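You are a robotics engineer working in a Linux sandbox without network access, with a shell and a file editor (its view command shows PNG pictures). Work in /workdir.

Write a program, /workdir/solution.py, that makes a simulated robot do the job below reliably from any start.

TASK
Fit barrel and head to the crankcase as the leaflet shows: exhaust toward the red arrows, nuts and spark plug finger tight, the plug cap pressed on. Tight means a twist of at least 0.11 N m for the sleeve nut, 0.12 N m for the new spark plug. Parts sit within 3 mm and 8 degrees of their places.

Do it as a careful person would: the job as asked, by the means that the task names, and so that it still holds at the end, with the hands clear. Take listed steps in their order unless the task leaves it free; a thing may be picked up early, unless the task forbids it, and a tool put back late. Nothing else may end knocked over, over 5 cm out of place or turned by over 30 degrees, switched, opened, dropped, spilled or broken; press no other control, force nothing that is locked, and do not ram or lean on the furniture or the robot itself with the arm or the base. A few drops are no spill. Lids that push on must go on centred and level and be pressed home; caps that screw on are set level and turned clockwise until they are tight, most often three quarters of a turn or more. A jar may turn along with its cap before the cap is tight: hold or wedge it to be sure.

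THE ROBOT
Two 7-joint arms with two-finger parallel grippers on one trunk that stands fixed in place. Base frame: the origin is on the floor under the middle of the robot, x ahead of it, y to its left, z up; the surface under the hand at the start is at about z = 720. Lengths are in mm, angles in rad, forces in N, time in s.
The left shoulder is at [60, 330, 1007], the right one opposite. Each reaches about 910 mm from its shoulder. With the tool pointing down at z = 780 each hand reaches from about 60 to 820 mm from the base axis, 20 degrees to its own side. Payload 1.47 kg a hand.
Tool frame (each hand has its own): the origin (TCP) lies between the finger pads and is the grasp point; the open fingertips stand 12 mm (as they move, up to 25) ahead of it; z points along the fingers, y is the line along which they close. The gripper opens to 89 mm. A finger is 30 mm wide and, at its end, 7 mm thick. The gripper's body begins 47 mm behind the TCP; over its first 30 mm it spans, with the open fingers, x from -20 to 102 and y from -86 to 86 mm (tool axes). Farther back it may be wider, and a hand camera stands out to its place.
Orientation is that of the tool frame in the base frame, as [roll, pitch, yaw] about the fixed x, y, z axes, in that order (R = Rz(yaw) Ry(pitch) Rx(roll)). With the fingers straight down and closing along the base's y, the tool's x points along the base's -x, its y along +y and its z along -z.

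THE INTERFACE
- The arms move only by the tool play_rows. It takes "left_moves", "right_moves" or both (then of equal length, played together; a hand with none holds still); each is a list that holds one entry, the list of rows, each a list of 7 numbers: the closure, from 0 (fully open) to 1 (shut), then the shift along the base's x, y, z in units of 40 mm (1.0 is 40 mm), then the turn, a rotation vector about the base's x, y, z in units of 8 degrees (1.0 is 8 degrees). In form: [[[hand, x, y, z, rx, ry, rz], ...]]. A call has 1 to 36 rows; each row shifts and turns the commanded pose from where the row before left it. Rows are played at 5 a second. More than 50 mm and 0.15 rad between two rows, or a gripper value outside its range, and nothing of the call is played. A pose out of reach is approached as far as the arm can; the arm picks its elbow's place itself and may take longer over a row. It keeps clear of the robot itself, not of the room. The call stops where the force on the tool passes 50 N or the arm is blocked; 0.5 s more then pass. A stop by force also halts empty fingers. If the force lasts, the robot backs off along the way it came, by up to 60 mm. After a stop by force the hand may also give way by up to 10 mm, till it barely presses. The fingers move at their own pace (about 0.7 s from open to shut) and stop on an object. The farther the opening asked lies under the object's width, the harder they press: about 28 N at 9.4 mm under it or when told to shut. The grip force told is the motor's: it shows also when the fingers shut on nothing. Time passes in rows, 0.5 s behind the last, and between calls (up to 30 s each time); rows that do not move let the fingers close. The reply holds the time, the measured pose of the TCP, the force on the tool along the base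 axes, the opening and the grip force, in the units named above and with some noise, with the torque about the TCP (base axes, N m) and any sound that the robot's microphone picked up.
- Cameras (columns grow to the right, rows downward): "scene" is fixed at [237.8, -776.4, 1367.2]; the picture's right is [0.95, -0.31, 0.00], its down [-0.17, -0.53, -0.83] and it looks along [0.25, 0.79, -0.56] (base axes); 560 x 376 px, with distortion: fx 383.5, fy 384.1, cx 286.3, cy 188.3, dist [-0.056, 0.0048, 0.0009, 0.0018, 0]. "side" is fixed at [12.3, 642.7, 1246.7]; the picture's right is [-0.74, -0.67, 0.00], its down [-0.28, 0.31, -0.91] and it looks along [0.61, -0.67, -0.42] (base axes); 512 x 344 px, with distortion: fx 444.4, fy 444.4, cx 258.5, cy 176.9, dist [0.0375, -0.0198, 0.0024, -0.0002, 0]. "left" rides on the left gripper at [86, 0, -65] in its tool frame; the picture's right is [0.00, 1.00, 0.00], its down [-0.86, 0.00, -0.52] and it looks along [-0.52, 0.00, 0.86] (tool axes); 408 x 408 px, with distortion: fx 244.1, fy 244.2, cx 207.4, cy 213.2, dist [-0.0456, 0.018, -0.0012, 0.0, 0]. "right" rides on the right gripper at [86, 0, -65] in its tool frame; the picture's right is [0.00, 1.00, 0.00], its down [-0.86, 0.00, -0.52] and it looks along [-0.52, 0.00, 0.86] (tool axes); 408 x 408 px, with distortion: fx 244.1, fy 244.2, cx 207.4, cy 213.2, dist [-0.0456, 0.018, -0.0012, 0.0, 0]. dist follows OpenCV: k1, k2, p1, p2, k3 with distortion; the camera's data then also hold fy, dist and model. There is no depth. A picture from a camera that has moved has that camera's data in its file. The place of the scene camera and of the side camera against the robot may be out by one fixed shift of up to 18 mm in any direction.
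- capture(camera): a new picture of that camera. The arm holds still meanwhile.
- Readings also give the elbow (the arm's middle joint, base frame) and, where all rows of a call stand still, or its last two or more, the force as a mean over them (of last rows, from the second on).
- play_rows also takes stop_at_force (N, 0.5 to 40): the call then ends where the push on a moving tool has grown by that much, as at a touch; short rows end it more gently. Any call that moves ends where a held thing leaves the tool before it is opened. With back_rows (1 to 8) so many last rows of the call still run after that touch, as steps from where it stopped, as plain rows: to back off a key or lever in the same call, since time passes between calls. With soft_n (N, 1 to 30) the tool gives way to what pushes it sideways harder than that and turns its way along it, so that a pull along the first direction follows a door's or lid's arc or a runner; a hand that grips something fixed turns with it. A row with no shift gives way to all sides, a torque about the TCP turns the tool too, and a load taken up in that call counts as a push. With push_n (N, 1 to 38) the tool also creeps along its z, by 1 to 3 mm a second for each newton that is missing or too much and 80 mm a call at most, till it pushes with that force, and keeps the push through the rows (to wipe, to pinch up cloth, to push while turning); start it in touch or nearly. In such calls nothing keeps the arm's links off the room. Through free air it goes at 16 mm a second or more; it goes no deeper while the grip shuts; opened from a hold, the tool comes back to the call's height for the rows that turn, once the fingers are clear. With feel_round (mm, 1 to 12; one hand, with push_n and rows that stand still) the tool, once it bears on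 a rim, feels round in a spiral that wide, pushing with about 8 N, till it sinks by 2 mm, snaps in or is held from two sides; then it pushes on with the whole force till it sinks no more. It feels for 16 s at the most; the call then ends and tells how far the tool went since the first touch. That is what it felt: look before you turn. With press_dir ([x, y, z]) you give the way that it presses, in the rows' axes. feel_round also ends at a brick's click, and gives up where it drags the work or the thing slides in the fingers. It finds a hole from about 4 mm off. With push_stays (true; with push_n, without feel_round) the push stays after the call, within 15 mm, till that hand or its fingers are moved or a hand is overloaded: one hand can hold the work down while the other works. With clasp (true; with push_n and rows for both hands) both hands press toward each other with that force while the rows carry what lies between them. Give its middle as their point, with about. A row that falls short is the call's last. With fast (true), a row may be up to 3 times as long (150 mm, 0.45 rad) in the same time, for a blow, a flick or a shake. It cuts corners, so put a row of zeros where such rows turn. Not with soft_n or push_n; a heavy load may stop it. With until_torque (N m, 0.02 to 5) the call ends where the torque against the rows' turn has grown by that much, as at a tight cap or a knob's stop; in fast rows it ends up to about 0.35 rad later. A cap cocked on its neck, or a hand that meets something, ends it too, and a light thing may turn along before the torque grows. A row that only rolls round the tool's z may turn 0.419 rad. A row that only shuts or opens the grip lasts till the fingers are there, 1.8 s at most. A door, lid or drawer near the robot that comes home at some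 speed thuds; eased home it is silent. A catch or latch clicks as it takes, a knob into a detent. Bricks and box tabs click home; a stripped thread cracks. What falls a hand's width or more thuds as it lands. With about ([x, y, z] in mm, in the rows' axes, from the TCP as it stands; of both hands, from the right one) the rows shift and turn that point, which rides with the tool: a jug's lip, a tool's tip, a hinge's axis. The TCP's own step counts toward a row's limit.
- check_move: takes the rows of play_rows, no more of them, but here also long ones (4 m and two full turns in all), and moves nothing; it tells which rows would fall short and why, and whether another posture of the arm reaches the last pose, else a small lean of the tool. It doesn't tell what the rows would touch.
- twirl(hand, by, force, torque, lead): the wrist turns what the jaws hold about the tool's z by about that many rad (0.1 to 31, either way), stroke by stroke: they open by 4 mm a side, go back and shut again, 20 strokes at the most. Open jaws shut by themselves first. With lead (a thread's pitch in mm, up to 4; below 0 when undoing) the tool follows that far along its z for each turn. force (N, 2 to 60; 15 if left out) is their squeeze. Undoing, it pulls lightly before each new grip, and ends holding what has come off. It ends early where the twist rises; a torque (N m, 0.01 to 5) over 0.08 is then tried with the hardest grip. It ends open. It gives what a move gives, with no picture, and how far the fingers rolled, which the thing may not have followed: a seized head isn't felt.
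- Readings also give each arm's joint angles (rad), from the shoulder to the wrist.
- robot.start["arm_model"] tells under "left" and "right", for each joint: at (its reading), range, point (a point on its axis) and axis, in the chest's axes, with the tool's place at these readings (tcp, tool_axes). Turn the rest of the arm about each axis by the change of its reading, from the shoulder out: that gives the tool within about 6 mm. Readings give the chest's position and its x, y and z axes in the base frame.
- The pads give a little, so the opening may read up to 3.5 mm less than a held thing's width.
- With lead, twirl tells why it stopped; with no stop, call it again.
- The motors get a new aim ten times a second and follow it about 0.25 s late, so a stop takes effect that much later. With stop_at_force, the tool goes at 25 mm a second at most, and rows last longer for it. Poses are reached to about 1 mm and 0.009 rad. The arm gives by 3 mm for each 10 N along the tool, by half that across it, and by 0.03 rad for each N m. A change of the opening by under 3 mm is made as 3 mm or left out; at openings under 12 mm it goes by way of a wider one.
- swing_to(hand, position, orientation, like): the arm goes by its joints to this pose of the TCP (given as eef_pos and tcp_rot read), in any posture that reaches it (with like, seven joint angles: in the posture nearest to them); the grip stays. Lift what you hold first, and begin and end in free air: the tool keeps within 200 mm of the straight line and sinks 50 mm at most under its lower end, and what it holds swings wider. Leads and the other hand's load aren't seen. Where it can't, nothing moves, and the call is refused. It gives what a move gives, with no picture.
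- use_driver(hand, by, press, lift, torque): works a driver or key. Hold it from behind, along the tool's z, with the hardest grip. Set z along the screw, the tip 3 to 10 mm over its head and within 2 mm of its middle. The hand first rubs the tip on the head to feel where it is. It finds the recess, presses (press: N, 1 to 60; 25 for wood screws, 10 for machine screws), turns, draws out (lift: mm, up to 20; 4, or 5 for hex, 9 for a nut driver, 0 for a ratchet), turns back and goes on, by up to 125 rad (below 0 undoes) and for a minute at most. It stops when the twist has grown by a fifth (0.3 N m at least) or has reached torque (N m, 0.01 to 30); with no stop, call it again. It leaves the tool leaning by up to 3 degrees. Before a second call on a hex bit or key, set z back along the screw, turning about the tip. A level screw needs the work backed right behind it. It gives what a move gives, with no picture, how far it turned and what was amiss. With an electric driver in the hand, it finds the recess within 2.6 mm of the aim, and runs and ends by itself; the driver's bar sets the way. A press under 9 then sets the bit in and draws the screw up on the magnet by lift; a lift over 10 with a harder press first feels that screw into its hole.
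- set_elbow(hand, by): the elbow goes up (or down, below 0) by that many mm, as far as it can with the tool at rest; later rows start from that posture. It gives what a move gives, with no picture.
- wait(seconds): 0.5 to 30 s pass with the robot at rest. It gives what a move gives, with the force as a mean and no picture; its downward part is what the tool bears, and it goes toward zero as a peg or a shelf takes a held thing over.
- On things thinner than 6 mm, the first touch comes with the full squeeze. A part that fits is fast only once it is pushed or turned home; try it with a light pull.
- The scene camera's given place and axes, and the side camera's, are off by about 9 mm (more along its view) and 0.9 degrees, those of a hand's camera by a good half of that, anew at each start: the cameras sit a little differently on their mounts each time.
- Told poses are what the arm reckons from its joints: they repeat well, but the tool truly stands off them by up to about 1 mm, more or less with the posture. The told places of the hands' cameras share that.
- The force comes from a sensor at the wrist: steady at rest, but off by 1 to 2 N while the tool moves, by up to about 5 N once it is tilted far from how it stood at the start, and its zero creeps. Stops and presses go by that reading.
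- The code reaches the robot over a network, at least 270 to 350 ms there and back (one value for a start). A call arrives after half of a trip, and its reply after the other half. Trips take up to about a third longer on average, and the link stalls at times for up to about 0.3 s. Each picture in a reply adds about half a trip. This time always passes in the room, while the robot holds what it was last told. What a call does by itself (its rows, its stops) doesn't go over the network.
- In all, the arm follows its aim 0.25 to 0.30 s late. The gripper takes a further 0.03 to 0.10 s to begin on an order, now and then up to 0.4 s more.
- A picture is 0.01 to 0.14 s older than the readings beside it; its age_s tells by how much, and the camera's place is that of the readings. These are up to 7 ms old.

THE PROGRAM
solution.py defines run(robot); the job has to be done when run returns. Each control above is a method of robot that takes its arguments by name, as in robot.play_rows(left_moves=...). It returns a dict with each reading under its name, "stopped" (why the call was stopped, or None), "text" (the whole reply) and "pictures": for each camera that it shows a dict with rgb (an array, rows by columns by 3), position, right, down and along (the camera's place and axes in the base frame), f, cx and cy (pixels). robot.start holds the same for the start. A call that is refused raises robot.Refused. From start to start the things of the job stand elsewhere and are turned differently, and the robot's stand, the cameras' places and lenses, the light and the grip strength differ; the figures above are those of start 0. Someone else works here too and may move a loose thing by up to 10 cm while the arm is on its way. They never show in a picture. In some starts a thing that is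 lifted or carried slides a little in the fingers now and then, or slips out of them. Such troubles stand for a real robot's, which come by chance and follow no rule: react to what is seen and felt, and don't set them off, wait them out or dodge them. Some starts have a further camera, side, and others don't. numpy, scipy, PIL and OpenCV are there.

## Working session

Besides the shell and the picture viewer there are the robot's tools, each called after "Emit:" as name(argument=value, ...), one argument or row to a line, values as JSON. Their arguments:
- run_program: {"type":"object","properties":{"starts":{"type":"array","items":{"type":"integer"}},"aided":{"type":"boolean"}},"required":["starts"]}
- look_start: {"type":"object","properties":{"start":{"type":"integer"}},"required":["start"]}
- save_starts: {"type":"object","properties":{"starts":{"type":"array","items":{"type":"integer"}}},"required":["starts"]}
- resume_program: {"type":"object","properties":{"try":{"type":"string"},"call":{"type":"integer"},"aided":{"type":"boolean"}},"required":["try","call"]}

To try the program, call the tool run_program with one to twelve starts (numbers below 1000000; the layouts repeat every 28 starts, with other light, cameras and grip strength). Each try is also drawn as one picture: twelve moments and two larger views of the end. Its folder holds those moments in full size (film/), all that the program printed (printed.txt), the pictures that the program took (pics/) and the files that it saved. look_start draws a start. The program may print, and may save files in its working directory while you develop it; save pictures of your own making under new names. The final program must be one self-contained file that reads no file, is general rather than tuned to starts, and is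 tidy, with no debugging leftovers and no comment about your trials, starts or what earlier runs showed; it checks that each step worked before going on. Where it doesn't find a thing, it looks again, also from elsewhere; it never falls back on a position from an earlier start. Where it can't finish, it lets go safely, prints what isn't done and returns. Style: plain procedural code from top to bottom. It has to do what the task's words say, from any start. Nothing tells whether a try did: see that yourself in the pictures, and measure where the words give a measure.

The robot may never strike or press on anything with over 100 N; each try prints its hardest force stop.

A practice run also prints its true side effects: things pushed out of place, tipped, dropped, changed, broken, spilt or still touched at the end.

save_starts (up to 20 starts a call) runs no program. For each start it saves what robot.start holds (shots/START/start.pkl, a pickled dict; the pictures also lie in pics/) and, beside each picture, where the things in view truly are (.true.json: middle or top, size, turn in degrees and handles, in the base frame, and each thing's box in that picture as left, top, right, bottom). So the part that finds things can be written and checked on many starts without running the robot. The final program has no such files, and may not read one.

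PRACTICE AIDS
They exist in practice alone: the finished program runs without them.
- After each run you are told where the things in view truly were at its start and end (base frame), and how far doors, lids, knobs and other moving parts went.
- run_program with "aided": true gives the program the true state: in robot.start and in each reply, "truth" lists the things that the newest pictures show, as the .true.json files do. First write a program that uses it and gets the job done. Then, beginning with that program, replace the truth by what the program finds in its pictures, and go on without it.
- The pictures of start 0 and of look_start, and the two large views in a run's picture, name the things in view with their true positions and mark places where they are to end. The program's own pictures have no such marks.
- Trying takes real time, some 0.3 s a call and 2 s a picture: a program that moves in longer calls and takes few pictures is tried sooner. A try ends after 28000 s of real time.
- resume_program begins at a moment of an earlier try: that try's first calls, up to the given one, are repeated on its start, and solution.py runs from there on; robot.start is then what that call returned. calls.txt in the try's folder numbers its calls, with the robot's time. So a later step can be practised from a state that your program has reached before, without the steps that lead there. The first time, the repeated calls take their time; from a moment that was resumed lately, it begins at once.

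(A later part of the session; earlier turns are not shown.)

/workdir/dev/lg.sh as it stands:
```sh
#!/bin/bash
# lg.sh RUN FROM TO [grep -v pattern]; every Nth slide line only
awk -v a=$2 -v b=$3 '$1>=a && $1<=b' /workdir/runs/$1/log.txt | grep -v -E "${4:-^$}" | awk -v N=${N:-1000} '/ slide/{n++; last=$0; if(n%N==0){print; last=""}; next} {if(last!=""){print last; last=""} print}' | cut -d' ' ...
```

Emit:
run_program(
  starts=[29,30,31,32,38,39,40,42,43,49,51,53],
  aided=true,
)

```text
start 29: the program ran to its end; ended at 1608 s after 869 calls; force stops 0; side effects: none; picture: runs/026_start29/film.png
truly, at the start (base frame, mm): base gasket middle [463.0, 510.0, 745.0], turned -90.0 degrees; cylinder barrel middle [311.0, 635.0, 773.0], turned 177.0 degrees; head gasket middle [463.0, 625.0, 745.0], turned -90.0 degrees; finned head middle [243.0, 342.0, 751.0], turned 12.0 degrees; washer middle [463.0, 165.0, 743.0], turned -90.0 degrees; washer middle [463.0, 115.0, 743.0], turned -90.0 degrees; washer middle [463.0, 65.0, 743.0], turned -90.0 degrees; washer middle [463.0, 15.0, 743.0], turned -90.0 degrees; sleeve nut middle [246.0, 9.0, 739.0], turned 25.0 degrees; sleeve nut middle [546.0, 304.0, 737.0], turned 2.0 degrees; sleeve nut middle [386.0, -9.0, 739.0], turned 12.0 degrees; sleeve nut middle [433.0, 169.0, 739.0], turned -2.0 degrees; new spark plug middle [536.0, 71.0, 735.0], turned -8.0 degrees; plug cap middle [297.0, 6.0, 742.0], turned 74.0 degrees; leaflet middle [642.0, 515.0, 995.0], turned -90.0 degrees; hammer middle [686.0, 123.0, 861.0], turned -93.0 degrees
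truly, at the end (base frame, mm): base gasket middle [393.0, 325.0, 829.0], turned -90.0 degrees; cylinder barrel middle [381.0, 325.0, 860.0], turned -90.0 degrees; head gasket middle [394.0, 325.0, 902.0], turned -90.0 degrees; finned head middle [394.0, 325.0, 922.0], turned 90.0 degrees; washer middle [421.0, 352.0, 918.0], turned 89.0 degrees; washer middle [367.0, 353.0, 918.0], turned -170.0 degrees; washer middle [366.0, 299.0, 918.0], turned 175.0 degrees; washer middle [421.0, 298.0, 918.0], turned -153.0 degrees; sleeve nut middle [366.0, 352.0, 936.0], turned 20.0 degrees; sleeve nut middle [546.0, 304.0, 737.0], turned 2.0 degrees; sleeve nut middle [420.0, 352.0, 936.0], turned 40.0 degrees; sleeve nut middle [420.0, 298.0, 936.0], turned -38.0 degrees; new spark plug middle [537.0, 71.0, 734.0], turned -17.0 degrees; plug cap middle [299.0, 8.0, 742.0], turned 47.0 degrees; leaflet middle [642.0, 515.0, 995.0], turned -90.0 degrees; crankcase middle [393.0, 325.0, 835.0], turned -90.0 degrees
865: Stopped: the nut could not be fitted. Not done: nut, plug, cap.

start 30: the program ran to its end; ended at 654 s after 407 calls; force stops 0; side effects: te washer2 is still touched; picture: runs/026_start30/film.png
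truly, at the start (base frame, mm): base gasket middle [563.0, 210.0, 745.0], turned -90.0 degrees; cylinder barrel middle [426.0, 205.0, 773.0], turned -90.0 degrees; head gasket middle [563.0, 325.0, 745.0], turned -90.0 degrees; finned head middle [396.0, 325.0, 751.0], turned -153.0 degrees; washer middle [563.0, -135.0, 743.0], turned -90.0 degrees; washer middle [563.0, -185.0, 743.0], turned -90.0 degrees; washer middle [563.0, -235.0, 743.0], turned -90.0 degrees; washer middle [563.0, -285.0, 743.0], turned -90.0 degrees; sleeve nut middle [466.0, -130.0, 739.0], turned 145.0 degrees; sleeve nut middle [608.0, -11.0, 739.0], turned 50.0 degrees; sleeve nut middle [421.0, -279.0, 739.0], turned -104.0 degrees; sleeve nut middle [460.0, -329.0, 739.0], turned 137.0 degrees; new spark plug middle [390.0, -73.0, 742.0], turned 103.0 degrees; plug cap middle [353.0, -204.0, 742.0], turned -116.0 degrees; leaflet middle [742.0, 215.0, 995.0], turned -90.0 degrees; crankcase middle [493.0, 25.0, 835.0], turned -90.0 degrees
truly, at the end (base frame, mm): base gasket middle [493.0, 25.0, 829.0], turned -90.0 degrees; cylinder barrel middle [481.0, 25.0, 860.0], turned -90.0 degrees; head gasket middle [494.0, 26.0, 902.0], turned -90.0 degrees; finned head middle [494.0, 25.0, 922.0], turned -90.0 degrees; washer middle [520.0, -2.0, 918.0], turned -105.0 degrees; washer middle [466.0, 51.0, 918.0], turned -96.0 degrees; washer middle [250.0, -561.0, 1076.0], turned -175.0 degrees; washer middle [520.0, 51.0, 918.0], turned -123.0 degrees; sleeve nut middle [466.0, -130.0, 739.0], turned 145.0 degrees; sleeve nut middle [608.0, -11.0, 739.0], turned 41.0 degrees; sleeve nut middle [421.0, -279.0, 739.0], turned -93.0 degrees; sleeve nut middle [460.0, -329.0, 739.0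], turned 135.0 degrees; new spark plug middle [390.0, -73.0, 742.0], turned 102.0 degrees; plug cap middle [355.0, -206.0, 742.0], turned -29.0 degrees; spark plug middle [641.0, 551.0, 926.0], turned -90.0 degrees
405: Stopped: the washer could not be fitted. Not done: washer, nut, nut, nut, nut, plug, cap.

start 31: the program ran to its end; ended at 410 s after 244 calls; force stops 0; side effects: none; picture: runs/026_start31/film.png
truly, at the start (base frame, mm): base gasket middle [763.0, 160.0, 745.0], turned -90.0 degrees; cylinder barrel middle [626.0, 155.0, 773.0], turned -90.0 degrees; head gasket middle [763.0, 275.0, 745.0], turned -90.0 degrees; finned head middle [659.0, 329.0, 751.0], turned 90.0 degrees; washer middle [763.0, -185.0, 743.0], turned -90.0 degrees; washer middle [763.0, -235.0, 743.0], turned -90.0 degrees; washer middle [763.0, -285.0, 743.0], turned -90.0 degrees; washer middle [763.0, -335.0, 743.0], turned -90.0 degrees; sleeve nut middle [857.0, -29.0, 727.0], turned 7.0 degrees; sleeve nut middle [747.0, -404.0, 739.0], turned -53.0 degrees; sleeve nut middle [654.0, -340.0, 739.0], turned -132.0 degrees; sleeve nut middle [562.0, -235.0, 739.0], turned -6.0 degrees; new spark plug middle [556.0, 8.0, 742.0], turned -123.0 degrees; plug cap middle [634.0, -156.0, 742.0], turned -61.0 degrees
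truly, at the end (base frame, mm): base gasket middle [693.0, -25.0, 829.0], turned -90.0 degrees; cylinder barrel middle [681.0, -25.0, 860.0], turned -90.0 degrees; head gasket middle [693.0, -25.0, 902.0], turned -90.0 degrees; finned head middle [694.0, -25.0, 922.0], turned 90.0 degrees; washer middle [763.0, -185.0, 743.0], turned -90.0 degrees; washer middle [763.0, -235.0, 743.0], turned -90.0 degrees; washer middle [543.0, -91.0, 733.0], turned 120.0 degrees; washer middle [763.0, -335.0, 743.0], turned -90.0 degrees; sleeve nut middle [857.0, -29.0, 727.0], turned 7.0 degrees; sleeve nut middle [747.0, -404.0, 739.0], turned -52.0 degrees; sleeve nut middle [654.0, -340.0, 739.0], turned -121.0 degrees; sleeve nut middle [562.0, -235.0, 739.0], turned -11.0 degrees; new spark plug middle [556.0, 8.0, 742.0], turned -123.0 degrees; plug cap middle [637.0, -155.0, 742.0], turned 19.0 degrees
234: Stopped: the washer could not be fitted. Not done: washer, washer, washer, washer, nut, nut, nut, nut, plug, cap.

start 32: the program ran to its end; ended at 1550 s after 1129 calls; force stops 0; side effects: none; picture: runs/026_start32/film.png
truly, at the start (base frame, mm): base gasket middle [763.0, 210.0, 745.0], turned -90.0 degrees; cylinder barrel middle [553.0, 157.0, 773.0], turned 4.0 degrees; head gasket middle [763.0, 325.0, 745.0], turned -90.0 degrees; finned head middle [601.0, 364.0, 751.0], turned -16.0 degrees; washer middle [763.0, -185.0, 743.0], turned -90.0 degrees; washer middle [763.0, -235.0, 743.0], turned -90.0 degrees; washer middle [763.0, -285.0, 743.0], turned -90.0 degrees; sleeve nut middle [575.0, -314.0, 739.0], turned -31.0 degrees; sleeve nut middle [571.0, -140.0, 739.0], turned 20.0 degrees; sleeve nut middle [838.0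, -187.0, 734.0], turned 0.0 degrees; sleeve nut middle [667.0, -129.0, 739.0], turned 146.0 degrees; new spark plug middle [558.0, 35.0, 742.0], turned -153.0 degrees; plug cap middle [690.0, -250.0, 742.0], turned 59.0 degrees; clutch cover middle [656.0, -667.0, 740.0], turned -90.0 degrees
truly, at the end (base frame, mm): base gasket middle [693.0, 25.0, 829.0], turned -90.0 degrees; cylinder barrel middle [681.0, 25.0, 860.0], turned -90.0 degrees; head gasket middle [692.0, 25.0, 902.0], turned -90.0 degrees; finned head middle [693.0, 25.0, 922.0], turned -91.0 degrees; washer middle [545.0, 144.0, 733.0], turned -126.0 degrees; sleeve nut middle [575.0, -314.0, 739.0], turned -28.0 degrees; sleeve nut middle [571.0, -140.0, 739.0], turned 11.0 degrees; sleeve nut middle [841.0, -187.0, 734.0], turned 0.0 degrees; sleeve nut middle [667.0, -129.0, 739.0], turned 139.0 degrees; new spark plug middle [558.0, 35.0, 742.0], turned -152.0 degrees; plug cap middle [688.0, -248.0, 742.0], turned 148.0 degrees
1128: Stopped: the washer could not be fitted. Not done: washer, washer, washer, washer, nut, nut, nut, nut, plug, cap.

start 38: the program ran to its end; ended at 755 s after 511 calls; force stops 0; side effects: te washer1 is still touched; picture: runs/026_start38/film.png
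truly, at the start (base frame, mm): base gasket middle [663.0, 160.0, 745.0], turned -90.0 degrees; cylinder barrel middle [526.0, 155.0, 773.0], turned -90.0 degrees; head gasket middle [663.0, 275.0, 745.0], turned -90.0 degrees; finned head middle [480.0, 292.0, 751.0], turned 170.0 degrees; washer middle [663.0, -185.0, 743.0], turned -90.0 degrees; washer middle [663.0, -235.0, 743.0], turned -90.0 degrees; washer middle [663.0, -285.0, 743.0], turned -90.0 degrees; washer middle [663.0, -335.0, 743.0], turned -90.0 degrees; sleeve nut middle [734.0, 32.0, 736.0], turned 1.0 degrees; sleeve nut middle [691.0, -28.0, 739.0], turned -18.0 degrees; sleeve nut middle [476.0, -362.0, 739.0], turned -30.0 degrees; sleeve nut middle [523.0, -343.0, 739.0], turned -87.0 degrees; new spark plug middle [449.0, -251.0, 742.0], turned -152.0 degrees; plug cap middle [464.0, -142.0, 742.0], turned -178.0 degrees; crankcase middle [593.0, -25.0, 835.0], turned -90.0 degrees; engine board middle [563.0, -25.0, 734.0], turned -90.0 degrees
truly, at the end (base frame, mm): base gasket middle [593.0, -25.0, 829.0], turned -91.0 degrees; cylinder barrel middle [581.0, -25.0, 860.0], turned -91.0 degrees; head gasket middle [593.0, -24.0, 902.0], turned -90.0 degrees; finned head middle [593.0, -24.0, 922.0], turned 90.0 degrees; washer middle [663.0, -185.0, 743.0], turned -90.0 degrees; washer middle [251.0, -562.0, 1078.0], turned 155.0 degrees; washer middle [620.0, -52.0, 918.0], turned 9.0 degrees; sleeve nut middle [735.0, 32.0, 736.0], turned 0.0 degrees; sleeve nut middle [691.0, -28.0, 739.0], turned -20.0 degrees; sleeve nut middle [476.0, -362.0, 739.0], turned -30.0 degrees; sleeve nut middle [523.0, -343.0, 739.0], turned -77.0 degrees; new spark plug middle [449.0,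 -251.0, 742.0], turned -151.0 degrees; plug cap middle [463.0, -139.0, 742.0], turned 96.0 degrees
508: Stopped: the washer could not be fitted. Not done: washer, washer, nut, nut, nut, nut, plug, cap.

start 39: the program ran to its end; ended at 1065 s after 754 calls; force stops 0; side effects: te washer2 is still touched; picture: runs/026_start39/film.png
truly, at the start (base frame, mm): base gasket middle [713.0, 160.0, 745.0], turned -90.0 degrees; cylinder barrel middle [565.0, 153.0, 773.0], turned -108.0 degrees; head gasket middle [713.0, 275.0, 745.0], turned -90.0 degrees; finned head middle [550.0, 327.0, 751.0], turned 121.0 degrees; washer middle [713.0, -185.0, 743.0], turned -90.0 degrees; washer middle [713.0, -235.0, 743.0], turned -90.0 degrees; washer middle [713.0, -285.0, 743.0], turned -90.0 degrees; washer middle [713.0, -335.0, 743.0], turned -90.0 degrees; sleeve nut middle [506.0, -211.0, 739.0], turned -131.0 degrees; sleeve nut middle [716.0, -373.0, 739.0], turned 179.0 degrees; sleeve nut middle [572.0, -147.0, 739.0], turned 3.0 degrees; sleeve nut middle [611.0, -181.0, 739.0], turned -35.0 degrees; new spark plug middle [539.0, -37.0, 744.0], turned -131.0 degrees; plug cap middle [614.0, -351.0, 742.0], turned -140.0 degrees
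truly, at the end (base frame, mm): cylinder barrel middle [630.0, -25.0, 860.0], turned -90.0 degrees; head gasket middle [643.0, -26.0, 902.0], turned -89.0 degrees; finned head middle [644.0, -25.0, 922.0], turned 90.0 degrees; washer middle [670.0, 1.0, 918.0], turned -46.0 degrees; washer middle [670.0, -53.0, 918.0], turned -16.0 degrees; washer middle [252.0, -562.0, 1077.0], turned -69.0 degrees; washer middle [616.0, 2.0, 918.0], turned -111.0 degrees; sleeve nut middle [506.0, -211.0, 739.0], turned -116.0 degrees; sleeve nut middle [714.0, -374.0, 739.0], turned -3.0 degrees; sleeve nut middle [572.0, -147.0, 739.0], turned -2.0 degrees; sleeve nut middle [611.0, -181.0, 739.0], turned -35.0 degrees; new spark plug middle [538.0, -37.0, 743.0], turned -129.0 degrees; plug cap middle [612.0, -353.0, 742.0], turned -153.0 degrees
751: Stopped: the washer could not be fitted. Not done: washer, nut, nut, nut, nut, plug, cap.

start 40: the program ran to its end; ended at 530 s after 328 calls; force stops 0; side effects: te washer2 is still touched; picture: runs/026_start40/film.png
truly, at the start (base frame, mm): base gasket middle [563.0, 210.0, 745.0], turned -90.0 degrees; cylinder barrel middle [400.0, 202.0, 773.0], turned 176.0 degrees; head gasket middle [563.0, 325.0, 745.0], turned -90.0 degrees; finned head middle [359.0, 335.0, 751.0], turned -156.0 degrees; washer middle [563.0, -135.0, 743.0], turned -90.0 degrees; washer middle [563.0, -185.0, 743.0], turned -90.0 degrees; washer middle [563.0, -235.0, 743.0], turned -90.0 degrees; washer middle [563.0, -285.0, 743.0], turned -90.0 degrees; sleeve nut middle [381.0, 47.0, 739.0], turned 109.0 degrees; sleeve nut middle [435.0, -258.0, 739.0], turned -88.0 degrees; sleeve nut middle [355.0,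 -134.0, 739.0], turned 15.0 degrees; sleeve nut middle [382.0, -302.0, 739.0], turned -63.0 degrees; new spark plug middle [393.0, -247.0, 742.0], turned -146.0 degrees; plug cap middle [598.0, 6.0, 742.0], turned 122.0 degrees; crankcase middle [493.0, 25.0, 835.0], turned -90.0 degrees; leaflet middle [725.0, 219.0, 995.0], turned -89.0 degrees
truly, at the end (base frame, mm): base gasket middle [493.0, 25.0, 829.0], turned -90.0 degrees; cylinder barrel middle [481.0, 25.0, 860.0], turned -90.0 degrees; head gasket middle [492.0, 25.0, 902.0], turned -90.0 degrees; finned head middle [494.0, 25.0, 922.0], turned -90.0 degrees; washer middle [563.0, -135.0, 743.0], turned -90.0 degrees; washer middle [563.0, -185.0, 743.0], turned -90.0 degrees; washer middle [251.0, -562.0, 1076.0], turned 155.0 degrees; sleeve nut middle [381.0, 47.0, 739.0], turned 96.0 degrees; sleeve nut middle [435.0, -258.0, 739.0], turned -74.0 degrees; sleeve nut middle [355.0, -134.0, 739.0], turned 8.0 degrees; sleeve nut middle [382.0, -302.0, 739.0], turned -54.0 degrees; new spark plug middle [393.0, -247.0, 742.0], turned -145.0 degrees; plug cap middle [600.0, 8.0, 742.0], turned 34.0 degrees; clutch cover middle [456.0, -667.0, 740.0], turned -90.0 degrees; spark plug middle [641.0, 551.0, 926.0], turned -90.0 degrees
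326: Stopped: the washer could not be fitted. Not done: washer, washer, washer, nut, nut, nut, nut, plug, cap.

start 42: the program ran to its end; ended at 594 s after 358 calls; force stops 0; side effects: te washer1 is still touched; picture: runs/026_start42/film.png
truly, at the start (base frame, mm): base gasket middle [613.0, 260.0, 745.0], turned -90.0 degrees; cylinder barrel middle [408.0, 265.0, 773.0], turned 74.0 degrees; head gasket middle [613.0, 375.0, 745.0], turned -90.0 degrees; finned head middle [511.0, 422.0, 751.0], turned -176.0 degrees; washer middle [613.0, -85.0, 743.0], turned -90.0 degrees; washer middle [613.0, -135.0, 743.0], turned -90.0 degrees; washer middle [613.0, -185.0, 743.0], turned -90.0 degrees; washer middle [613.0, -235.0, 743.0], turned -90.0 degrees; sleeve nut middle [552.0, -196.0, 739.0], turned -79.0 degrees; sleeve nut middle [484.0, -151.0, 739.0], turned 90.0 degrees; sleeve nut middle [696.0, -31.0, 727.0], turned -22.0 degrees; sleeve nut middle [641.0, -278.0, 739.0], turned 64.0 degrees; new spark plug middle [611.0, -326.0, 731.0], turned -91.0 degrees; plug cap middle [565.0, -269.0, 742.0], turned 62.0 degrees; crankcase middle [543.0, 75.0, 835.0], turned -90.0 degrees
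truly, at the end (base frame, mm): base gasket middle [544.0, 75.0, 829.0], turned -90.0 degrees; cylinder barrel middle [543.0, 62.0, 860.0], turned 0.0 degrees; head gasket middle [543.0, 74.0, 902.0], turned -89.0 degrees; finned head middle [543.0, 75.0, 922.0], turned 90.0 degrees; washer middle [613.0, -85.0, 743.0], turned -90.0 degrees; washer middle [246.0, 555.0, 1077.0], turned -21.0 degrees; washer middle [613.0, -185.0, 743.0], turned -90.0 degrees; washer middle [613.0, -235.0, 743.0], turned -90.0 degrees; sleeve nut middle [552.0, -196.0, 739.0], turned -66.0 degrees; sleeve nut middle [484.0, -151.0, 739.0], turned 74.0 degrees; sleeve nut middle [696.0, -31.0, 727.0], turned -22.0 degrees; sleeve nut middle [641.0, -278.0, 739.0], turned 49.0 degrees; new spark plug middle [611.0, -327.0, 731.0], turned -90.0 degrees; plug cap middle [563.0, -267.0, 742.0], turned 131.0 degrees; clutch cover middle [506.0, -617.0, 740.0], turned -90.0 degrees
353: Stopped: the washer could not be fitted. Not done: washer, washer, washer, washer, nut, nut, nut, nut, plug, cap.

start 43: the program ran to its end; ended at 594 s after 394 calls; force stops 0; side effects: te washer2 is still touched; picture: runs/026_start43/film.png
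truly, at the start (base frame, mm): base gasket middle [763.0, 210.0, 745.0], turned -90.0 degrees; cylinder barrel middle [607.0, 237.0, 773.0], turned -32.0 degrees; head gasket middle [763.0, 325.0, 745.0], turned -90.0 degrees; finned head middle [662.0, 390.0, 751.0], turned 88.0 degrees; washer middle [763.0, -185.0, 743.0], turned -90.0 degrees; washer middle [763.0, -235.0, 743.0], turned -90.0 degrees; washer middle [763.0, -285.0, 743.0], turned -90.0 degrees; sleeve nut middle [733.0, -100.0, 739.0], turned -48.0 degrees; sleeve nut middle [823.0, -193.0, 739.0], turned 33.0 degrees; sleeve nut middle [763.0, -357.0, 739.0], turned 56.0 degrees; sleeve nut middle [741.0, -320.0, 739.0], turned 72.0 degrees; new spark plug middle [552.0, 37.0, 742.0], turned 92.0 degrees; plug cap middle [591.0, -136.0, 742.0], turned 53.0 degrees; clutch cover middle [656.0, -667.0, 740.0], turned -90.0 degrees
truly, at the end (base frame, mm): base gasket middle [693.0, 25.0, 829.0], turned -90.0 degrees; cylinder barrel middle [681.0, 25.0, 860.0], turned -90.0 degrees; head gasket middle [693.0, 25.0, 902.0], turned -90.0 degrees; finned head middle [693.0, 25.0, 922.0], turned 89.0 degrees; washer middle [252.0, -563.0, 1077.0], turned 110.0 degrees; sleeve nut middle [733.0, -100.0, 739.0], turned -47.0 degrees; sleeve nut middle [823.0, -193.0, 739.0], turned 33.0 degrees; sleeve nut middle [763.0, -357.0, 739.0], turned 46.0 degrees; sleeve nut middle [741.0, -320.0, 739.0], turned 62.0 degrees; new spark plug middle [553.0, 37.0, 742.0], turned 91.0 degrees; plug cap middle [593.0, -138.0, 742.0], turned -36.0 degrees
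391: Stopped: the washer could not be fitted. Not done: washer, washer, washer, washer, nut, nut, nut, nut, plug, cap.

start 49: the program ran to its end; ended at 2045 s after 1187 calls; force stops 0; side effects: none; picture: runs/026_start49/film.png
truly, at the start (base frame, mm): base gasket middle [563.0, 210.0, 745.0], turned -90.0 degrees; cylinder barrel middle [426.0, 205.0, 773.0], turned -90.0 degrees; head gasket middle [563.0, 325.0, 745.0], turned -90.0 degrees; finned head middle [383.0, 395.0, 751.0], turned 1.0 degrees; washer middle [563.0, -135.0, 743.0], turned -90.0 degrees; washer middle [563.0, -185.0, 743.0], turned -90.0 degrees; washer middle [563.0, -235.0, 743.0], turned -90.0 degrees; washer middle [563.0, -285.0, 743.0], turned -90.0 degrees; sleeve nut middle [591.0, -351.0, 739.0], turned 110.0 degrees; sleeve nut middle [363.0, -307.0, 739.0], turned 133.0 degrees; sleeve nut middle [363.0, -119.0, 739.0], turned 1.0 degrees; sleeve nut middle [635.0, -43.0, 736.0], turned -2.0 degrees; new spark plug middle [364.0, 107.0, 742.0], turned 171.0 degrees; plug cap middle [334.0, 53.0, 742.0], turned -40.0 degrees; crankcase middle [493.0, 25.0, 835.0], turned -90.0 degrees; leaflet middle [735.0, 225.0, 995.0], turned -92.0 degrees
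truly, at the end (base frame, mm): base gasket middle [493.0, 24.0, 829.0], turned -89.0 degrees; cylinder barrel middle [480.0, 24.0, 860.0], turned -89.0 degrees; head gasket middle [492.0, 24.0, 902.0], turned -90.0 degrees; finned head middle [493.0, 24.0, 922.0], turned -90.0 degrees; washer middle [520.0, 51.0, 918.0], turned -3.0 degrees; washer middle [466.0, 51.0, 918.0], turned -127.0 degrees; washer middle [520.0, -3.0, 918.0], turned -125.0 degrees; washer middle [466.0, -3.0, 918.0], turned -106.0 degrees; sleeve nut middle [466.0, -3.0, 936.0], turned -70.0 degrees; sleeve nut middle [466.0, 51.0, 936.0], turned 106.0 degrees; sleeve nut middle [520.0, -3.0, 936.0], turned -133.0 degrees; sleeve nut middle [520.0, 51.0, 936.0], turned 110.0 degrees; new spark plug middle [493.0, 24.0, 962.0], turned 72.0 degrees; plug cap middle [493.0, 24.0, 990.0], turned 109.0 degrees; clutch cover middle [456.0, -667.0, 740.0], turned -90.0 degrees; spark plug middle [641.0, 551.0, 926.0], turned -90.0 degrees

start 51: the program ran to its end; ended at 1498 s after 859 calls; force stops 0; side effects: none; picture: runs/026_start51/film.png
truly, at the start (base frame, mm): base gasket middle [563.0, 110.0, 745.0], turned -90.0 degrees; cylinder barrel middle [381.0, 111.0, 773.0], turned -49.0 degrees; head gasket middle [563.0, 225.0, 745.0], turned -90.0 degrees; finned head middle [449.0, 287.0, 751.0], turned 75.0 degrees; washer middle [563.0, -235.0, 743.0], turned -90.0 degrees; washer middle [563.0, -285.0, 743.0], turned -90.0 degrees; washer middle [563.0, -335.0, 743.0], turned -90.0 degrees; washer middle [563.0, -385.0, 743.0], turned -90.0 degrees; sleeve nut middle [619.0, -354.0, 739.0], turned 7.0 degrees; sleeve nut middle [596.0, -68.0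, 739.0], turned 43.0 degrees; sleeve nut middle [393.0, -422.0, 739.0], turned -173.0 degrees; sleeve nut middle [379.0, -225.0, 739.0], turned 128.0 degrees; new spark plug middle [609.0, -26.0, 742.0], turned -26.0 degrees; plug cap middle [623.0, -248.0, 742.0], turned 126.0 degrees; leaflet middle [727.0, 126.0, 995.0], turned -91.0 degrees; crankcase middle [493.0, -75.0, 835.0], turned -90.0 degrees
truly, at the end (base frame, mm): base gasket middle [493.0, -75.0, 829.0], turned -90.0 degrees; cylinder barrel middle [481.0, -75.0, 860.0], turned -90.0 degrees; head gasket middle [494.0, -75.0, 902.0], turned -90.0 degrees; finned head middle [494.0, -75.0, 922.0], turned 90.0 degrees; sleeve nut middle [466.0, -48.0, 936.0], turned -74.0 degrees; sleeve nut middle [596.0, -68.0, 739.0], turned 20.0 degrees; sleeve nut middle [520.0, -48.0, 936.0], turned -128.0 degrees; sleeve nut middle [520.0, -102.0, 936.0], turned -131.0 degrees; new spark plug middle [609.0, -26.0, 742.0], turned -26.0 degrees; old engine middle [686.0, 644.0, 852.0], turned -90.0 degrees; spark plug middle [641.0, 451.0, 926.0], turned -90.0 degrees
857: Stopped: the nut could not be fitted. Not done: nut, plug, cap.

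start 53: the program ran to its end; ended at 2212 s after 1240 calls; force stops 0; side effects: none; picture: runs/026_start53/film.png
truly, at the start (base frame, mm): base gasket middle [563.0, 210.0, 745.0], turned -90.0 degrees; cylinder barrel middle [432.0, 252.0, 773.0], turned -2.0 degrees; head gasket middle [563.0, 325.0, 745.0], turned -90.0 degrees; finned head middle [432.0, 387.0, 751.0], turned 159.0 degrees; washer middle [563.0, -135.0, 743.0], turned -90.0 degrees; washer middle [563.0, -185.0, 743.0], turned -90.0 degrees; washer middle [563.0, -235.0, 743.0], turned -90.0 degrees; washer middle [563.0, -285.0, 743.0], turned -90.0 degrees; sleeve nut middle [492.0, 152.0, 739.0], turned 21.0 degrees; sleeve nut middle [552.0, -374.0, 727.0], turned 75.0 degrees; sleeve nut middle [363.0, -59.0, 739.0], turned 160.0 degrees; sleeve nut middle [389.0, -284.0, 739.0], turned 78.0 degrees; new spark plug middle [336.0, 10.0, 742.0], turned 30.0 degrees; plug cap middle [514.0, -170.0, 742.0], turned 82.0 degrees; crankcase middle [493.0, 25.0, 835.0], turned -90.0 degrees; leaflet middle [742.0, 215.0, 995.0], turned -90.0 degrees
truly, at the end (base frame, mm): base gasket middle [494.0, 25.0, 829.0], turned -90.0 degrees; cylinder barrel middle [481.0, 25.0, 860.0], turned -90.0 degrees; head gasket middle [494.0, 25.0, 902.0], turned -90.0 degrees; finned head middle [494.0, 25.0, 922.0], turned 90.0 degrees; washer middle [466.0, 52.0, 918.0], turned -18.0 degrees; washer middle [520.0, -2.0, 918.0], turned 55.0 degrees; washer middle [466.0, -2.0, 918.0], turned -156.0 degrees; washer middle [520.0, 52.0, 918.0], turned 30.0 degrees; sleeve nut middle [467.0, 52.0, 936.0], turned 112.0 degrees; sleeve nut middle [466.0, -2.0, 936.0], turned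 44.0 degrees; sleeve nut middle [521.0, 52.0, 936.0], turned 125.0 degrees; sleeve nut middle [520.0, -2.0, 936.0], turned 106.0 degrees; new spark plug middle [494.0, 25.0, 962.0], turned 120.0 degrees; plug cap middle [494.0, 25.0, 990.0], turned 132.0 degrees; spark plug middle [641.0, 551.0, 926.0], turned -90.0 degrees; clutch cover middle [456.0, -667.0, 740.0], turned -90.0 degrees
```

```bash
cd /workdir; for s in 29 30 31 32 38 39 40 42 43 49 51 53; do echo "== $s $(date -r runs/026_start$s/log.txt +%H:%M)"; grep -E ' (TROUBLE|DONE|HEARD|CRASH) ' runs/026_start$s/log.txt | awk '{ if($3=="DONE") printf "%s:%s ", $1, substr($4,1,3); else {$2="";$3=""; sub(/ [a-z_<]*$/,""); printf "[%s] ", $0} } END {print ""}' | sed 's/the //g; s/   / /g' | cut -c1-700; done
```

```text
== 29 10:14
43:sur 103:bas 154:bar 191:hea 251:hea 287:was 336:was 379:was 425:was [429 nut is not where it was] 549:nut [604 swing_to was refused: it found no way there; nothing moved] 668:nut 754:nut [754 no pose from which to look at [548. 308. 740.]] [759 nut is not where it was] [773 no pose from which to look at [546. 305. 740.]] [776 nut is not where it was] [793 nut is not where it was] [806 no pose from which to look at [550. 303. 740.]] [810 nut is not where it was] [822 no pose from which to look at [548. 305. 740.]] [826 nut is not where it was] [840 no pose from which to look at [549. 303. 740.]] [844 nut is not where it was] [865 nut is not where it was] [865 nut could not be fitted] 
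== 30 09:32
43:sur 97:bas 153:bar [162 left hand did not get where it was sent (stopped in row 4 (left hand): held thing left tool; commanded pose is now measured one)] 210:hea [221 left arm did not get where it was sent (stopped (left hand): held thing left tool; commanded pose is now measured one)] 270:hea 306:was 342:was 379:was [393 washer cannot be fitted in this grip] [395 washer cannot be fitted in this grip] [397 washer cannot be fitted in this grip] [399 washer cannot be fitted in this grip] [401 washer cannot be fitted in this grip] [403 washer cannot be fitted in this grip] [405 washer cannot be fitted in this grip] [405 washer could not be fitted] [406 no room to lay washer down] 
== 31 09:22
36:sur 73:bas [75 barrel is not where it was] 139:bar 175:hea 210:hea [222 no room to lay washer down] [224 washer cannot be fitted in this grip] [226 washer cannot be fitted in this grip] [228 washer cannot be fitted in this grip] [230 washer cannot be fitted in this grip] [232 washer cannot be fitted in this grip] [234 washer cannot be fitted in this grip] [234 washer could not be fitted] 
== 32 09:55
40:sur [245 base gasket did not go on] [452 base gasket did not go on] [644 base gasket did not go on] 781:bas 835:bar 871:hea 911:hea [943 fingers did not get hold of washer] [970 fingers did not get hold of washer] [999 fingers did not get hold of washer] [1046 fingers did not get hold of washer] [1071 fingers did not get hold of washer] [1095 fingers did not get hold of washer] [1128 fingers did not get hold of washer] [1128 washer could not be fitted] 
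== 38 09:41
36:sur 99:bas 152:bar 194:hea 235:hea 406:was 449:was [494 washer did not slide down] [498 washer cannot be fitted in this grip] [500 washer cannot be fitted in this grip] [502 washer cannot be fitted in this grip] [504 washer cannot be fitted in this grip] [506 washer cannot be fitted in this grip] [508 washer cannot be fitted in this grip] [508 washer could not be fitted] [509 no room to lay washer down] 
== 39 09:48
41:sur 82:bas 135:bar 179:hea 212:hea 249:was 288:was 324:was [552 washer did not go on] [740 washer did not go on] [743 washer cannot be fitted in this grip] [745 washer cannot be fitted in this grip] [747 washer cannot be fitted in this grip] [749 washer cannot be fitted in this grip] [751 washer cannot be fitted in this grip] [751 washer could not be fitted] [752 no room to lay washer down] 
== 40 09:26
37:sur 132:bas 185:bar 225:hea 269:hea 303:was [314 washer cannot be fitted in this grip] [316 washer cannot be fitted in this grip] [318 washer cannot be fitted in this grip] [320 washer cannot be fitted in this grip] [322 washer cannot be fitted in this grip] [324 washer cannot be fitted in this grip] [326 washer cannot be fitted in this grip] [326 washer could not be fitted] [327 no room to lay washer down] 
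== 42 09:27
43:sur 116:bas [188 barrel does not show in its place] [215 barrel does not show in its place] 245:bar 287:hea 330:hea [341 washer cannot be fitted in this grip] [343 washer cannot be fitted in this grip] [345 washer cannot be fitted in this grip] [347 washer cannot be fitted in this grip] [349 washer cannot be fitted in this grip] [351 washer cannot be fitted in this grip] [353 washer cannot be fitted in this grip] [353 washer could not be fitted] [354 no room to lay washer down] 
== 43 09:28
34:sur 212:bas 269:bar 306:hea 343:hea [343 no way to take washer] [359 no way to take washer] [383 no room to lay washer down] [385 washer cannot be fitted in this grip] [387 washer cannot be fitted in this grip] [389 washer cannot be fitted in this grip] [391 washer cannot be fitted in this grip] [391 washer could not be fitted] [392 no room to lay washer down] 
== 49 10:43
37:sur 79:bas 132:bar 168:hea 205:hea 243:was 280:was 324:was 358:was 491:nut 581:nut [594 nut is not where it was] 731:nut [817  ] [826 nut is not in fingers] 986:nut 1061:plu [1095 swing_to was refused: it found no way there; nothing moved] [1096 swing_to was refused: it found no way there; nothing moved] [1097 swing_to was refused: it found no way there; nothing moved] [1169  ] 1182:cap 
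== 51 10:11
38:sur 79:bas 131:bar 168:hea 204:hea 243:was 287:was 354:was 406:was [406 no pose from which to look at [596. -68. 740.]] [406 no pose from which to look at [596. -68. 740.]] [406 no pose from which to look at [596. -68. 740.]] [406 no pose from which to look at [596. -68. 740.]] [406 no pose from which to look at [596. -68. 740.]] [406 no pose from which to look at [596. -68. 740.]] [406 nut is not where it was] [419 no pose from which to look at [594. -68. 740.]] [419 no pose from which to look at [594. -68. 740.]] [419 no pose from which to look at [594. -68. 740.]] [419 no pose from which to look at [594. -68. 740.]] [419 no pose from which to look at [594. -68. 740.]] [419 no pose from
== 53 10:49
37:sur 74:bas [86 left hand did not get where it was sent (stopped in row 5 (left hand): held thing left tool; commanded pose is now measured one)] 150:bar 185:hea [189 head is not where it was] 250:hea 317:was [328 washer slipped out of fingers] 378:was 439:was 487:was 577:nut 675:nut 896:nut [915 no free way for right arm] [916 no free way for right arm] 1032:nut 1129:plu [1225  ] 1238:cap 
```

```bash
cd /workdir; for s in 29 30 31 38 39 40 42 43 49 51 53; do echo "== $s"; grep -E ' load washer' runs/026_start$s/log.txt | cut -d' ' -f1,5- | awk '{k=$0; sub(/^[0-9]* /,"",k); sub(/by.*TRUE/,"",k); if(k!=p) print; p=k}' | awk 'NR%1==0' | sed 's/tilt //' | cut -c1-110 | head -${NN:-9}; done
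```

```text
== 29
263 [462.6 164.9 768.1] 0 by [0 0 0] [0 0 0] 0.45 0.47 TRUE [0.4 0.1 -1.1] 0
268 [420.9 352 954] 0 by [0 0 0] [0 0 0] 0.50 0.61 TRUE [0.1 0 -1] 0
282 [420.1 352 936.1] 0 by [0 0 0] [0 0 0] 0.45 0.52 TRUE [-0.1 0 -1.1] 0
298 [461.6 14.7 767.2] 0 by [0 0 0] [-0.2 0.2 0] 0.93 0.97 TRUE [1.4 1.3 -1.2] 0
303 [420.8 297.9 954.4] 0 by [-0.1 -0.1 0] [0.1 0.1 0] 0.72 0.83 TRUE [1.2 -0.9 -0.4] 0
331 [418.5 298.7 936.3] 0 by [-0.1 0.1 0.1] [0 0.1 0] 0.61 0.66 TRUE [1.5 -0.7 -0.3] 1
349 [461.7 114.3 768.2] 0 by [0 0 0] [0 0 0] 0.60 0.67 TRUE [0.3 0.7 -1.2] 1
354 [365.4 350.8 953.3] 1 by [-0.1 0.1 0.1] [0 -0.1 0] 0.70 0.76 TRUE [0.6 -0.8 -0.3] 1
373 [365.2 352.2 936.4] 0 by [0 0 0] [0 0.1 0] 0.70 0.73 TRUE [0.8 -0.2 -0.4] 1
== 30
283 [562.7 -287.6 766.8] 0 by [0 -0.2 0.2] [-0.2 0.1 0] 0.67 0.80 TRUE [0.3 0.6 -0.8] 0
288 [520.9 51.1 953.8] 0 by [-0.1 0.1 0] [-0.1 0.1 0] 0.93 1.00 TRUE [0.1 -0.1 -0.8] 0
301 [520 51.6 936.1] 0 by [0 0 0] [-0.1 0.1 0] 0.73 0.73 TRUE [1 0.4 -1.1] 0
317 [563.3 -136.3 767] 0 by [0.1 0.1 -0.1] [-0.1 0.1 0] 0.93 1.00 TRUE [-0.3 1.3 -1] 0
322 [520.3 -3 952.8] 0 by [0 0 0] [-0.1 0.1 0] 0.90 0.96 TRUE [0.7 1 -0.8] 1
336 [520.4 -2.4 935.7] 0 by [0 0.1 0] [0 0.1 0] 0.69 0.73 TRUE [0.6 0.4 -0.7] 0
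354 [561.9 -185.4 767.7] 0 by [-0.2 -0.2 0.3] [-0.2 0.2 0] 1.00 1.00 TRUE [0.1 1.4 -0.7] 0
359 [466.6 52.2 953.4] 0 by [0 0 0] [-0.1 0.1 0] 0.90 0.90 TRUE [0.4 0.8 -0.4] 0
373 [466.3 52 936.6] 0 by [0 0 0] [-0.1 0.1 0] 0.79 0.83 TRUE [-0.3 0 -1.6] 0
== 31
224 [762.9 -283.6 767.1] 0 by [0.3 -0.5 -0.6] [0 0 0] 0.97 1.00 TRUE [1.1 -0.4 -0.1] 0
228 [762.9 -283.7 767.1] 0 by [0 0 0] [0 0 0] 0.97 1.00 TRUE [1.1 -0.3 -0.1] 0
230 [762.9 -283.6 767.1] 0 by [0 0 0] [0 0 0] 0.97 1.00 TRUE [1.1 -0.4 -0.1] 0
234 [762.9 -283.7 767.1] 0 by [0 0 0] [0 0 0] 0.97 1.00 TRUE [1.1 -0.3 -0.1] 0
== 38
247 [661 -332.8 767.1] 0 by [0.2 -0.1 -0.1] [0.2 0.2 0] 0.97 0.97 TRUE [1 -1.2 -0.1] 0
252 [620.2 0.8 953.9] 0 by [0 0 0] [0 0 0] 0.30 0.38 TRUE [1.8 0.2 -0.9] 0
321 [616.5 2.2 940.3] 0 by [0 0 0] [0 0 0] 0.53 0.53 TRUE [1.5 -0.2 -0.3] 1
375 [617 3.6 941.6] 0 by [0 0 0] [0 0 0] 0.53 0.55 TRUE [2 -0.6 -0.6] 0
401 [618.1 1.7 935.8] 0 by [0 0 0] [0 0 0] 0.40 0.48 TRUE [0.9 0.3 -0.8] 1
417 [662.1 -283.6 768.1] 0 by [0 0 0] [0 0 0] 0.57 0.62 TRUE [-0.1 -1.4 -1.1] 0
422 [619.2 -52.9 953.2] 0 by [0 0 0] [0 0 0] 0.43 0.48 TRUE [1.8 -0.1 -0.2] 0
443 [618 -52.6 936.1] 0 by [-0.2 0.1 0.1] [0 0 0] 0.63 0.69 TRUE [1 0.6 -1.1] 0
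462 [661.9 -235.6 767.2] 0 by [0 0.4 -0.4] [-0.2 0.1 0] 0.63 0.73 TRUE [1.1 1.6 -0.2] 0
== 39
226 [711.2 -185.1 766.2] 0 by [0.2 0 -0.1] [0 0 0] 0.94 0.97 TRUE [0.8 -0.9 -0.2] 0
231 [669.8 1.7 954.6] 1 by [0 0 0] [0 -0.1 0] 0.67 0.67 TRUE [1.2 0.3 -0.6] 0
243 [669.6 1.3 935.6] 0 by [0 0 0] [0 0 0] 0.42 0.53 TRUE [1.4 0.7 -0.6] 1
262 [712.3 -234.9 767.4] 0 by [0 0.1 0.1] [0 0 0] 1.00 1.00 TRUE [0.7 -0.1 -0.4] 0
267 [669.8 -53.8 953.5] 0 by [0 0 0] [0 0 0] 0.57 0.67 TRUE [1.2 1.8 -1.5] 0
282 [669.2 -53.1 935.7] 0 by [0 0.1 0] [-0.1 0.1 0] 0.63 0.67 TRUE [0.8 1.1 -0.7] 0
299 [711.6 -336.6 767.3] 0 by [-0.2 -0.1 0.2] [-0.2 0.1 0] 0.69 0.79 TRUE [1.4 1.6 -0.3] 0
304 [614.7 0.4 954] 0 by [0 0 0] [0 0 0] 0.17 0.45 TRUE [0.3 1.6 -1] 0
318 [616 0.5 936.1] 0 by [0 0 0] [0 0 0] 0.48 0.55 TRUE [0 1.5 -1.1] 0
== 40
280 [562.8 -286.9 766.9] 0 by [0 0 0] [0 0 0] 0.37 0.63 TRUE [0.2 0.9 -0.9] 0
285 [519.4 51.9 953.6] 0 by [0 0 0] [0 0 0] 0.23 0.37 TRUE [0.6 0.1 -0.6] 3
298 [519.9 51.7 935.4] 0 by [0 0 0] [0 0 0] 0.23 0.33 TRUE [0.1 0.3 -0.4] 4
314 [563 -236.9 768.5] 0 by [-0.1 -0.6 0.6] [0 0 0] 0.63 0.72 TRUE [0 1.9 -1.5] 0
316 [562.8 -236.8 769.5] 0 by [-0.2 0 0.1] [0 0 0] 0.73 0.76 TRUE [0.2 1.8 -1.5] 0
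318 [562.7 -236.8 769.5] 0 by [-0.1 0 0] [-0.1 0.1 0] 0.73 0.77 TRUE [0.3 1.8 -1.5] 0
322 [562.7 -236.7 769.5] 0 by [0 0 0] [0 0 0] 0.67 0.69 TRUE [0.3 1.7 -1.5] 0
324 [562.8 -236.8 769.5] 0 by [0.1 0 0] [0 0 0] 0.70 0.76 TRUE [0.2 1.8 -1.5] 0
== 42
341 [612.3 -133.7 768.2] 0 by [-0.2 0.2 0.1] [-0.1 -0.2 0] 0.88 0.91 TRUE [0.7 -1.3 -1.2] 0
343 [612.2 -133.8 767.9] 0 by [0 0 0] [0 -0.1 0] 0.88 0.91 TRUE [0.8 -1.2 -0.9] 0
345 [612.2 -133.7 767.9] 0 by [0 0 0] [0 -0.1 0] 0.88 0.90 TRUE [0.8 -1.3 -0.9] 0
347 [612.2 -133.8 767.9] 0 by [0 0 0] [0 -0.1 0] 0.88 0.91 TRUE [0.8 -1.2 -0.9] 0
351 [612.2 -133.7 767.9] 0 by [0 0 0] [0 0 0] 0.88 0.91 TRUE [0.8 -1.3 -0.9] 0
353 [612.3 -133.8 767.8] 1 by [0 0 0] [0 -0.1 0] 0.88 0.91 TRUE [0.7 -1.2 -0.8] 0
== 43
385 [764.4 -238.3 768.9] 0 by [0 0 0] [0 0 0] 0.36 0.57 TRUE [-0.4 2.3 -0.9] 0
== 49
216 [563.2 -134.2 768.3] 0 by [0.1 0.2 0.2] [0.2 -0.1 0] 0.62 0.62 TRUE [-0.2 -0.8 -1.3] 0
221 [519.5 51.3 953.1] 0 by [0 0.1 0.1] [0 0 0] 0.87 0.87 TRUE [0.5 -1.3 -1.1] 1
237 [519.2 52 936.3] 0 by [0 -0.1 0] [0 0 0] 0.66 0.69 TRUE [0.8 -1 -1.3] 0
253 [561.2 -236.5 767.2] 0 by [-0.3 -0.2 0.3] [-0.2 0.1 0] 0.61 0.77 TRUE [0.8 0.5 -1.2] 0
258 [519.1 -1.9 953.9] 0 by [-0.1 0 0] [0 0 0] 0.84 0.84 TRUE [0.9 -0.1 -0.9] 0
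274 [518.7 -2.7 936.8] 0 by [0 0 0] [0 0 0] 0.71 0.77 TRUE [1.3 -0.3 -1.8] 0
291 [561.8 -186 767.8] 0 by [-0.2 -0.1 0.1] [-0.2 0.1 0] 0.61 0.65 TRUE [1.2 1 -0.8] 0
296 [464.8 53 953] 0 by [0 0.1 0] [-0.1 0.2 0] 0.68 0.74 TRUE [1.2 0 -1] 0
318 [465.1 51.2 935.9] 0 by [0 0 0] [0 0 0] 0.55 0.60 TRUE [0.9 -0.2 -0.9] 0
== 51
216 [562 -234.2 767.2] 0 by [0 0 0] [0 0 0] 0.55 0.61 TRUE [1 -0.8 -0.2] 0
221 [520.4 -48.3 954] 0 by [0 0 0] [0 0 0] 0.28 0.37 TRUE [1.6 0.3 0] 0
238 [521.4 -47.4 938.7] 6 by [2 0.6 2.8] [-1.7 6.2 0] 0.34 0.64 TRUE [-0.4 -0.6 -3.7] 0
254 [562.7 -333.4 766.5] 0 by [0 0 0] [0 0 0] 0.57 0.64 TRUE [0.3 -1.6 -0.5] 0
259 [519.8 -103 953.8] 0 by [-0.1 -0.1 0.1] [-0.1 0 0] 0.83 0.93 TRUE [1.2 1 -0.8] 0
281 [518.6 -102.5 936.2] 0 by [-0.1 0 0.1] [0 0.1 0] 0.67 0.75 TRUE [1.4 0.5 -0.2] 0
299 [562.4 -283.6 767] 0 by [0 0 0] [0 0 0] 0.59 0.64 TRUE [0.6 -1.4 0] 0
304 [466.1 -49.2 954.1] 0 by [-0.2 -0.1 0.2] [-0.1 0.1 0] 0.76 0.82 TRUE [0.9 1.2 -1.1] 0
348 [464.8 -49.3 936.2] 0 by [0 -0.1 0.1] [-0.1 0.1 0] 0.66 0.70 TRUE [1.2 1.3 -1.2] 1
== 53
262 [562.7 -282.1 767.1] 0 by [0 0 0] [0 0 0] 0.45 0.55 TRUE [-0.7 -1.9 -0.1] 0
267 [520.3 50.8 953] 0 by [-0.4 -0.1 0.4] [-0.2 0.2 0] 0.90 0.97 TRUE [1.7 0.2 0] 0
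312 [518.7 50.9 936.1] 0 by [0 0 0] [0 0 0] 0.60 0.83 TRUE [1.3 0.1 -0.1] 1
330 [562.8 -183.6 767.9] 0 by [0 0.1 0.1] [-0.1 0 0] 0.93 0.93 TRUE [0.2 -1.4 -0.9] 0
335 [520.2 -1.8 954] 0 by [0 0 0] [0 0 0] 0.35 0.40 TRUE [0.8 0.8 -1] 0
372 [519.8 -3.7 936] 0 by [0 0 0] [0 0 0] 0.58 0.63 TRUE [0.2 0.7 -1] 0
392 [560.9 -133.4 767.3] 0 by [-0.3 0.4 0.5] [0 0 0] 0.93 0.97 TRUE [1.1 -1.6 -1.3] 0
397 [466.8 51 952.8] 0 by [0 0 0] [0 0 0] 0.57 0.69 TRUE [1.2 0 0.2] 1
433 [464.2 51.8 937] 0 by [-0.4 -0.2 0.5] [-0.1 0.2 0] 0.67 0.73 TRUE [1.8 0.2 0] 0
```

```bash
cd /workdir; W=120 dev/lg.sh 026_start30 157 224 'settle|look|swing|travel|fit ' | head -40; echo; W=120 dev/lg.sh 026_start53 323 330 'settle'; echo;  W=120 dev/lg.sh 026_start32 926 945 'settle'
```

```text
160 l [563.4 322.3 755.7] [0.7 -0.1 0] 0.01 w88.9/0 slide<take 
161 l [563.4 322.2 756] [0.7 -0.1 0.2] 0.01 w75.9/16 jaws<take 
162 l [563.1 322 780.8] [0.7 -0.1 0] 0.00 w70.0/0 take  row 4 : the held thing left the tool
162 TROUBLE the left hand did not get where it was sent (stopped in row 4 (left hand): the held thing left the tool; the
163 l [563.1 322 780.8] [0.7 -0.1 0] 0.01 w70.0/0 get_clear<recover 
181 l [562.9 322.5 756.2] [0.8 -0.1 0.2] 0.01 w88.9/0 slide<take 
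182 l [563 322.5 756.5] [0.9 -0.2 0.7] 0.00 w75.9/17 jaws<take 
183 l [561.6 322.8 779.9] [0.6 -0.2 -0.5] 0.00 w75.9/16 take 
184 load head gasket [561.5 324.5 769.2] tilt 1 by [-0.1 -0.1 0.3] [-1.2 -0.2 0] 0.63 0.69 TRUE [-0.5 1.5 -0.2] 1
189 load head gasket [492.7 24.1 953.6] tilt 0 by [0 0 0.2] [0 -0.2 -0.1] 0.61 0.68 TRUE [0.3 1.9 -0.6] 1
203 l [493.6 22.3 924.2] [0.4 -0.5 -0.4] 0.01 w75.9/16 slide<put_on 
204 load head gasket [493.5 24.8 914.7] tilt 1 by [0 0.5 1] [1.2 -0.1 0] 0.52 0.64 TRUE [0.5 1.2 -1.7] 1
205 l [493.5 22.1 924.4] [0.6 -0.2 -0.1] 0.01 w85.1/0 jaws<let_go 
206 l [493.1 22.4 964.8] [0.7 -0.3 -0.2] 0.01 w85.1/0 let_go 
210 DONE head gasket cpu 22
217 l [396.1 325.9 759.4] [0.1 0.2 -0.2] -0.01 w88.9/0 slide<take 
218 l [396.2 325.8 760.2] [-0.6 -0.1 2.3] 0.00 w85.1/28 jaws<take 
219 l [395.5 325.5 790.3] [0.1 -0.1 -3.3] -0.01 w85.1/28 take 
220 load head [396 324.3 763.7] tilt 0 by [0.6 -1.4 1.6] [-0.4 0 0.1] 0.45 0.57 TRUE [0 0.7 17.3] 0
222 l [472.8 244.2 873.1] [0.2 0 -0.2] 0.00 w70.0/0 get_clear<recover 

326 r [562.8 -183.2 763.8] [0.2 0.3 -0.4] 0.00 w28.0/0 slide<take 
327 r [562.8 -183.2 763.9] [0.2 0.3 -0.5] 0.00 w16.8/16 jaws<take 
328 r [563 -183.6 788.2] [0.2 0.1 -0.3] -0.01 w16.8/3 take 
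328 TROUBLE the washer slipped out of the fingers check_grip<take
329 r [562.8 -183.6 788.1] [0.3 0.1 -0.1] -0.01 w16.8/16 get_clear<recover 
330 look r measure_load<measure_load<put_on 
330 load washer [562.8 -183.6 767.9] tilt 0 by [0 0.1 0.1] [-0.1 0 0] 0.93 0.93 TRUE [0.2 -1.4 -0.9] 0

926 r [585.5 -40.3 1000.9] [-1 0.8 -0.6] 0.02 w16.3/17 travel<lay_down 
927 r [542.9 142 782.1] [-0.8 0.7 -0.5] 0.02 w16.3/17 travel<lay_down 
929 r [543.5 142.7 757.2] [-1.8 0.3 3.7] 0.00 w16.3/17 slide<lay_down 
930 r [543.4 142.7 757.2] [-1.1 0.9 -0.2] 0.02 w25.7/0 jaws<let_go 
931 r [543 141.3 783.8] [-0.7 0.8 -0.7] 0.01 w25.7/0 let_go<lay_down 
932 r [534.9 131.4 866.6] [-1.1 0.5 -0.8] 0.01 w25.7/0 travel<park 
933 r [560.8 -345.8 1052.3] [-0.9 1 -0.6] 0.01 w25.7/0 travel<park 
934 r [248.8 -561.6 1096.9] [-1 0.7 -0.6] 0.02 w25.7/0 travel<park 
935 l [249.9 560.3 1097.2] [0.8 -0.9 -0.7] -0.02 w28.1/0 jaws<take 
936 l [551.5 143 783.6] [0.6 -0.5 -0.5] 0.01 w28.1/0 travel<take 
937 look l take 
937 fit steel 1 [544.3 144.6 733.6] by [0.4 1.6 0] [0 0 0] 1.00 take
940 l [552.2 144.5 759.7] [0.8 -0.7 -0.8] 0.01 w28.1/0 slide<take 
941 l [552.6 144.7 760.5] [0.6 -0.7 1.3] 0.02 w12.1/0 jaws<take 
942 l [551.6 144.6 759.2] [0.8 -0.7 0] 0.01 w28.1/0 jaws<take 
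943 l [552.2 144.6 783.3] [0.5 -0.6 -1.1] 0.01 w28.1/0 take 
943 TROUBLE the fingers did not get hold of the washer take
944 l [552.1 144.6 782.9] [0.5 -0.6 -0.9] 0.01 w28.1/0 get_clear<recover 
945 l [627.9 278.3 971.1] [1 -0.8 -0.2] 0.03 w28.1/0 travel<look_at 
```

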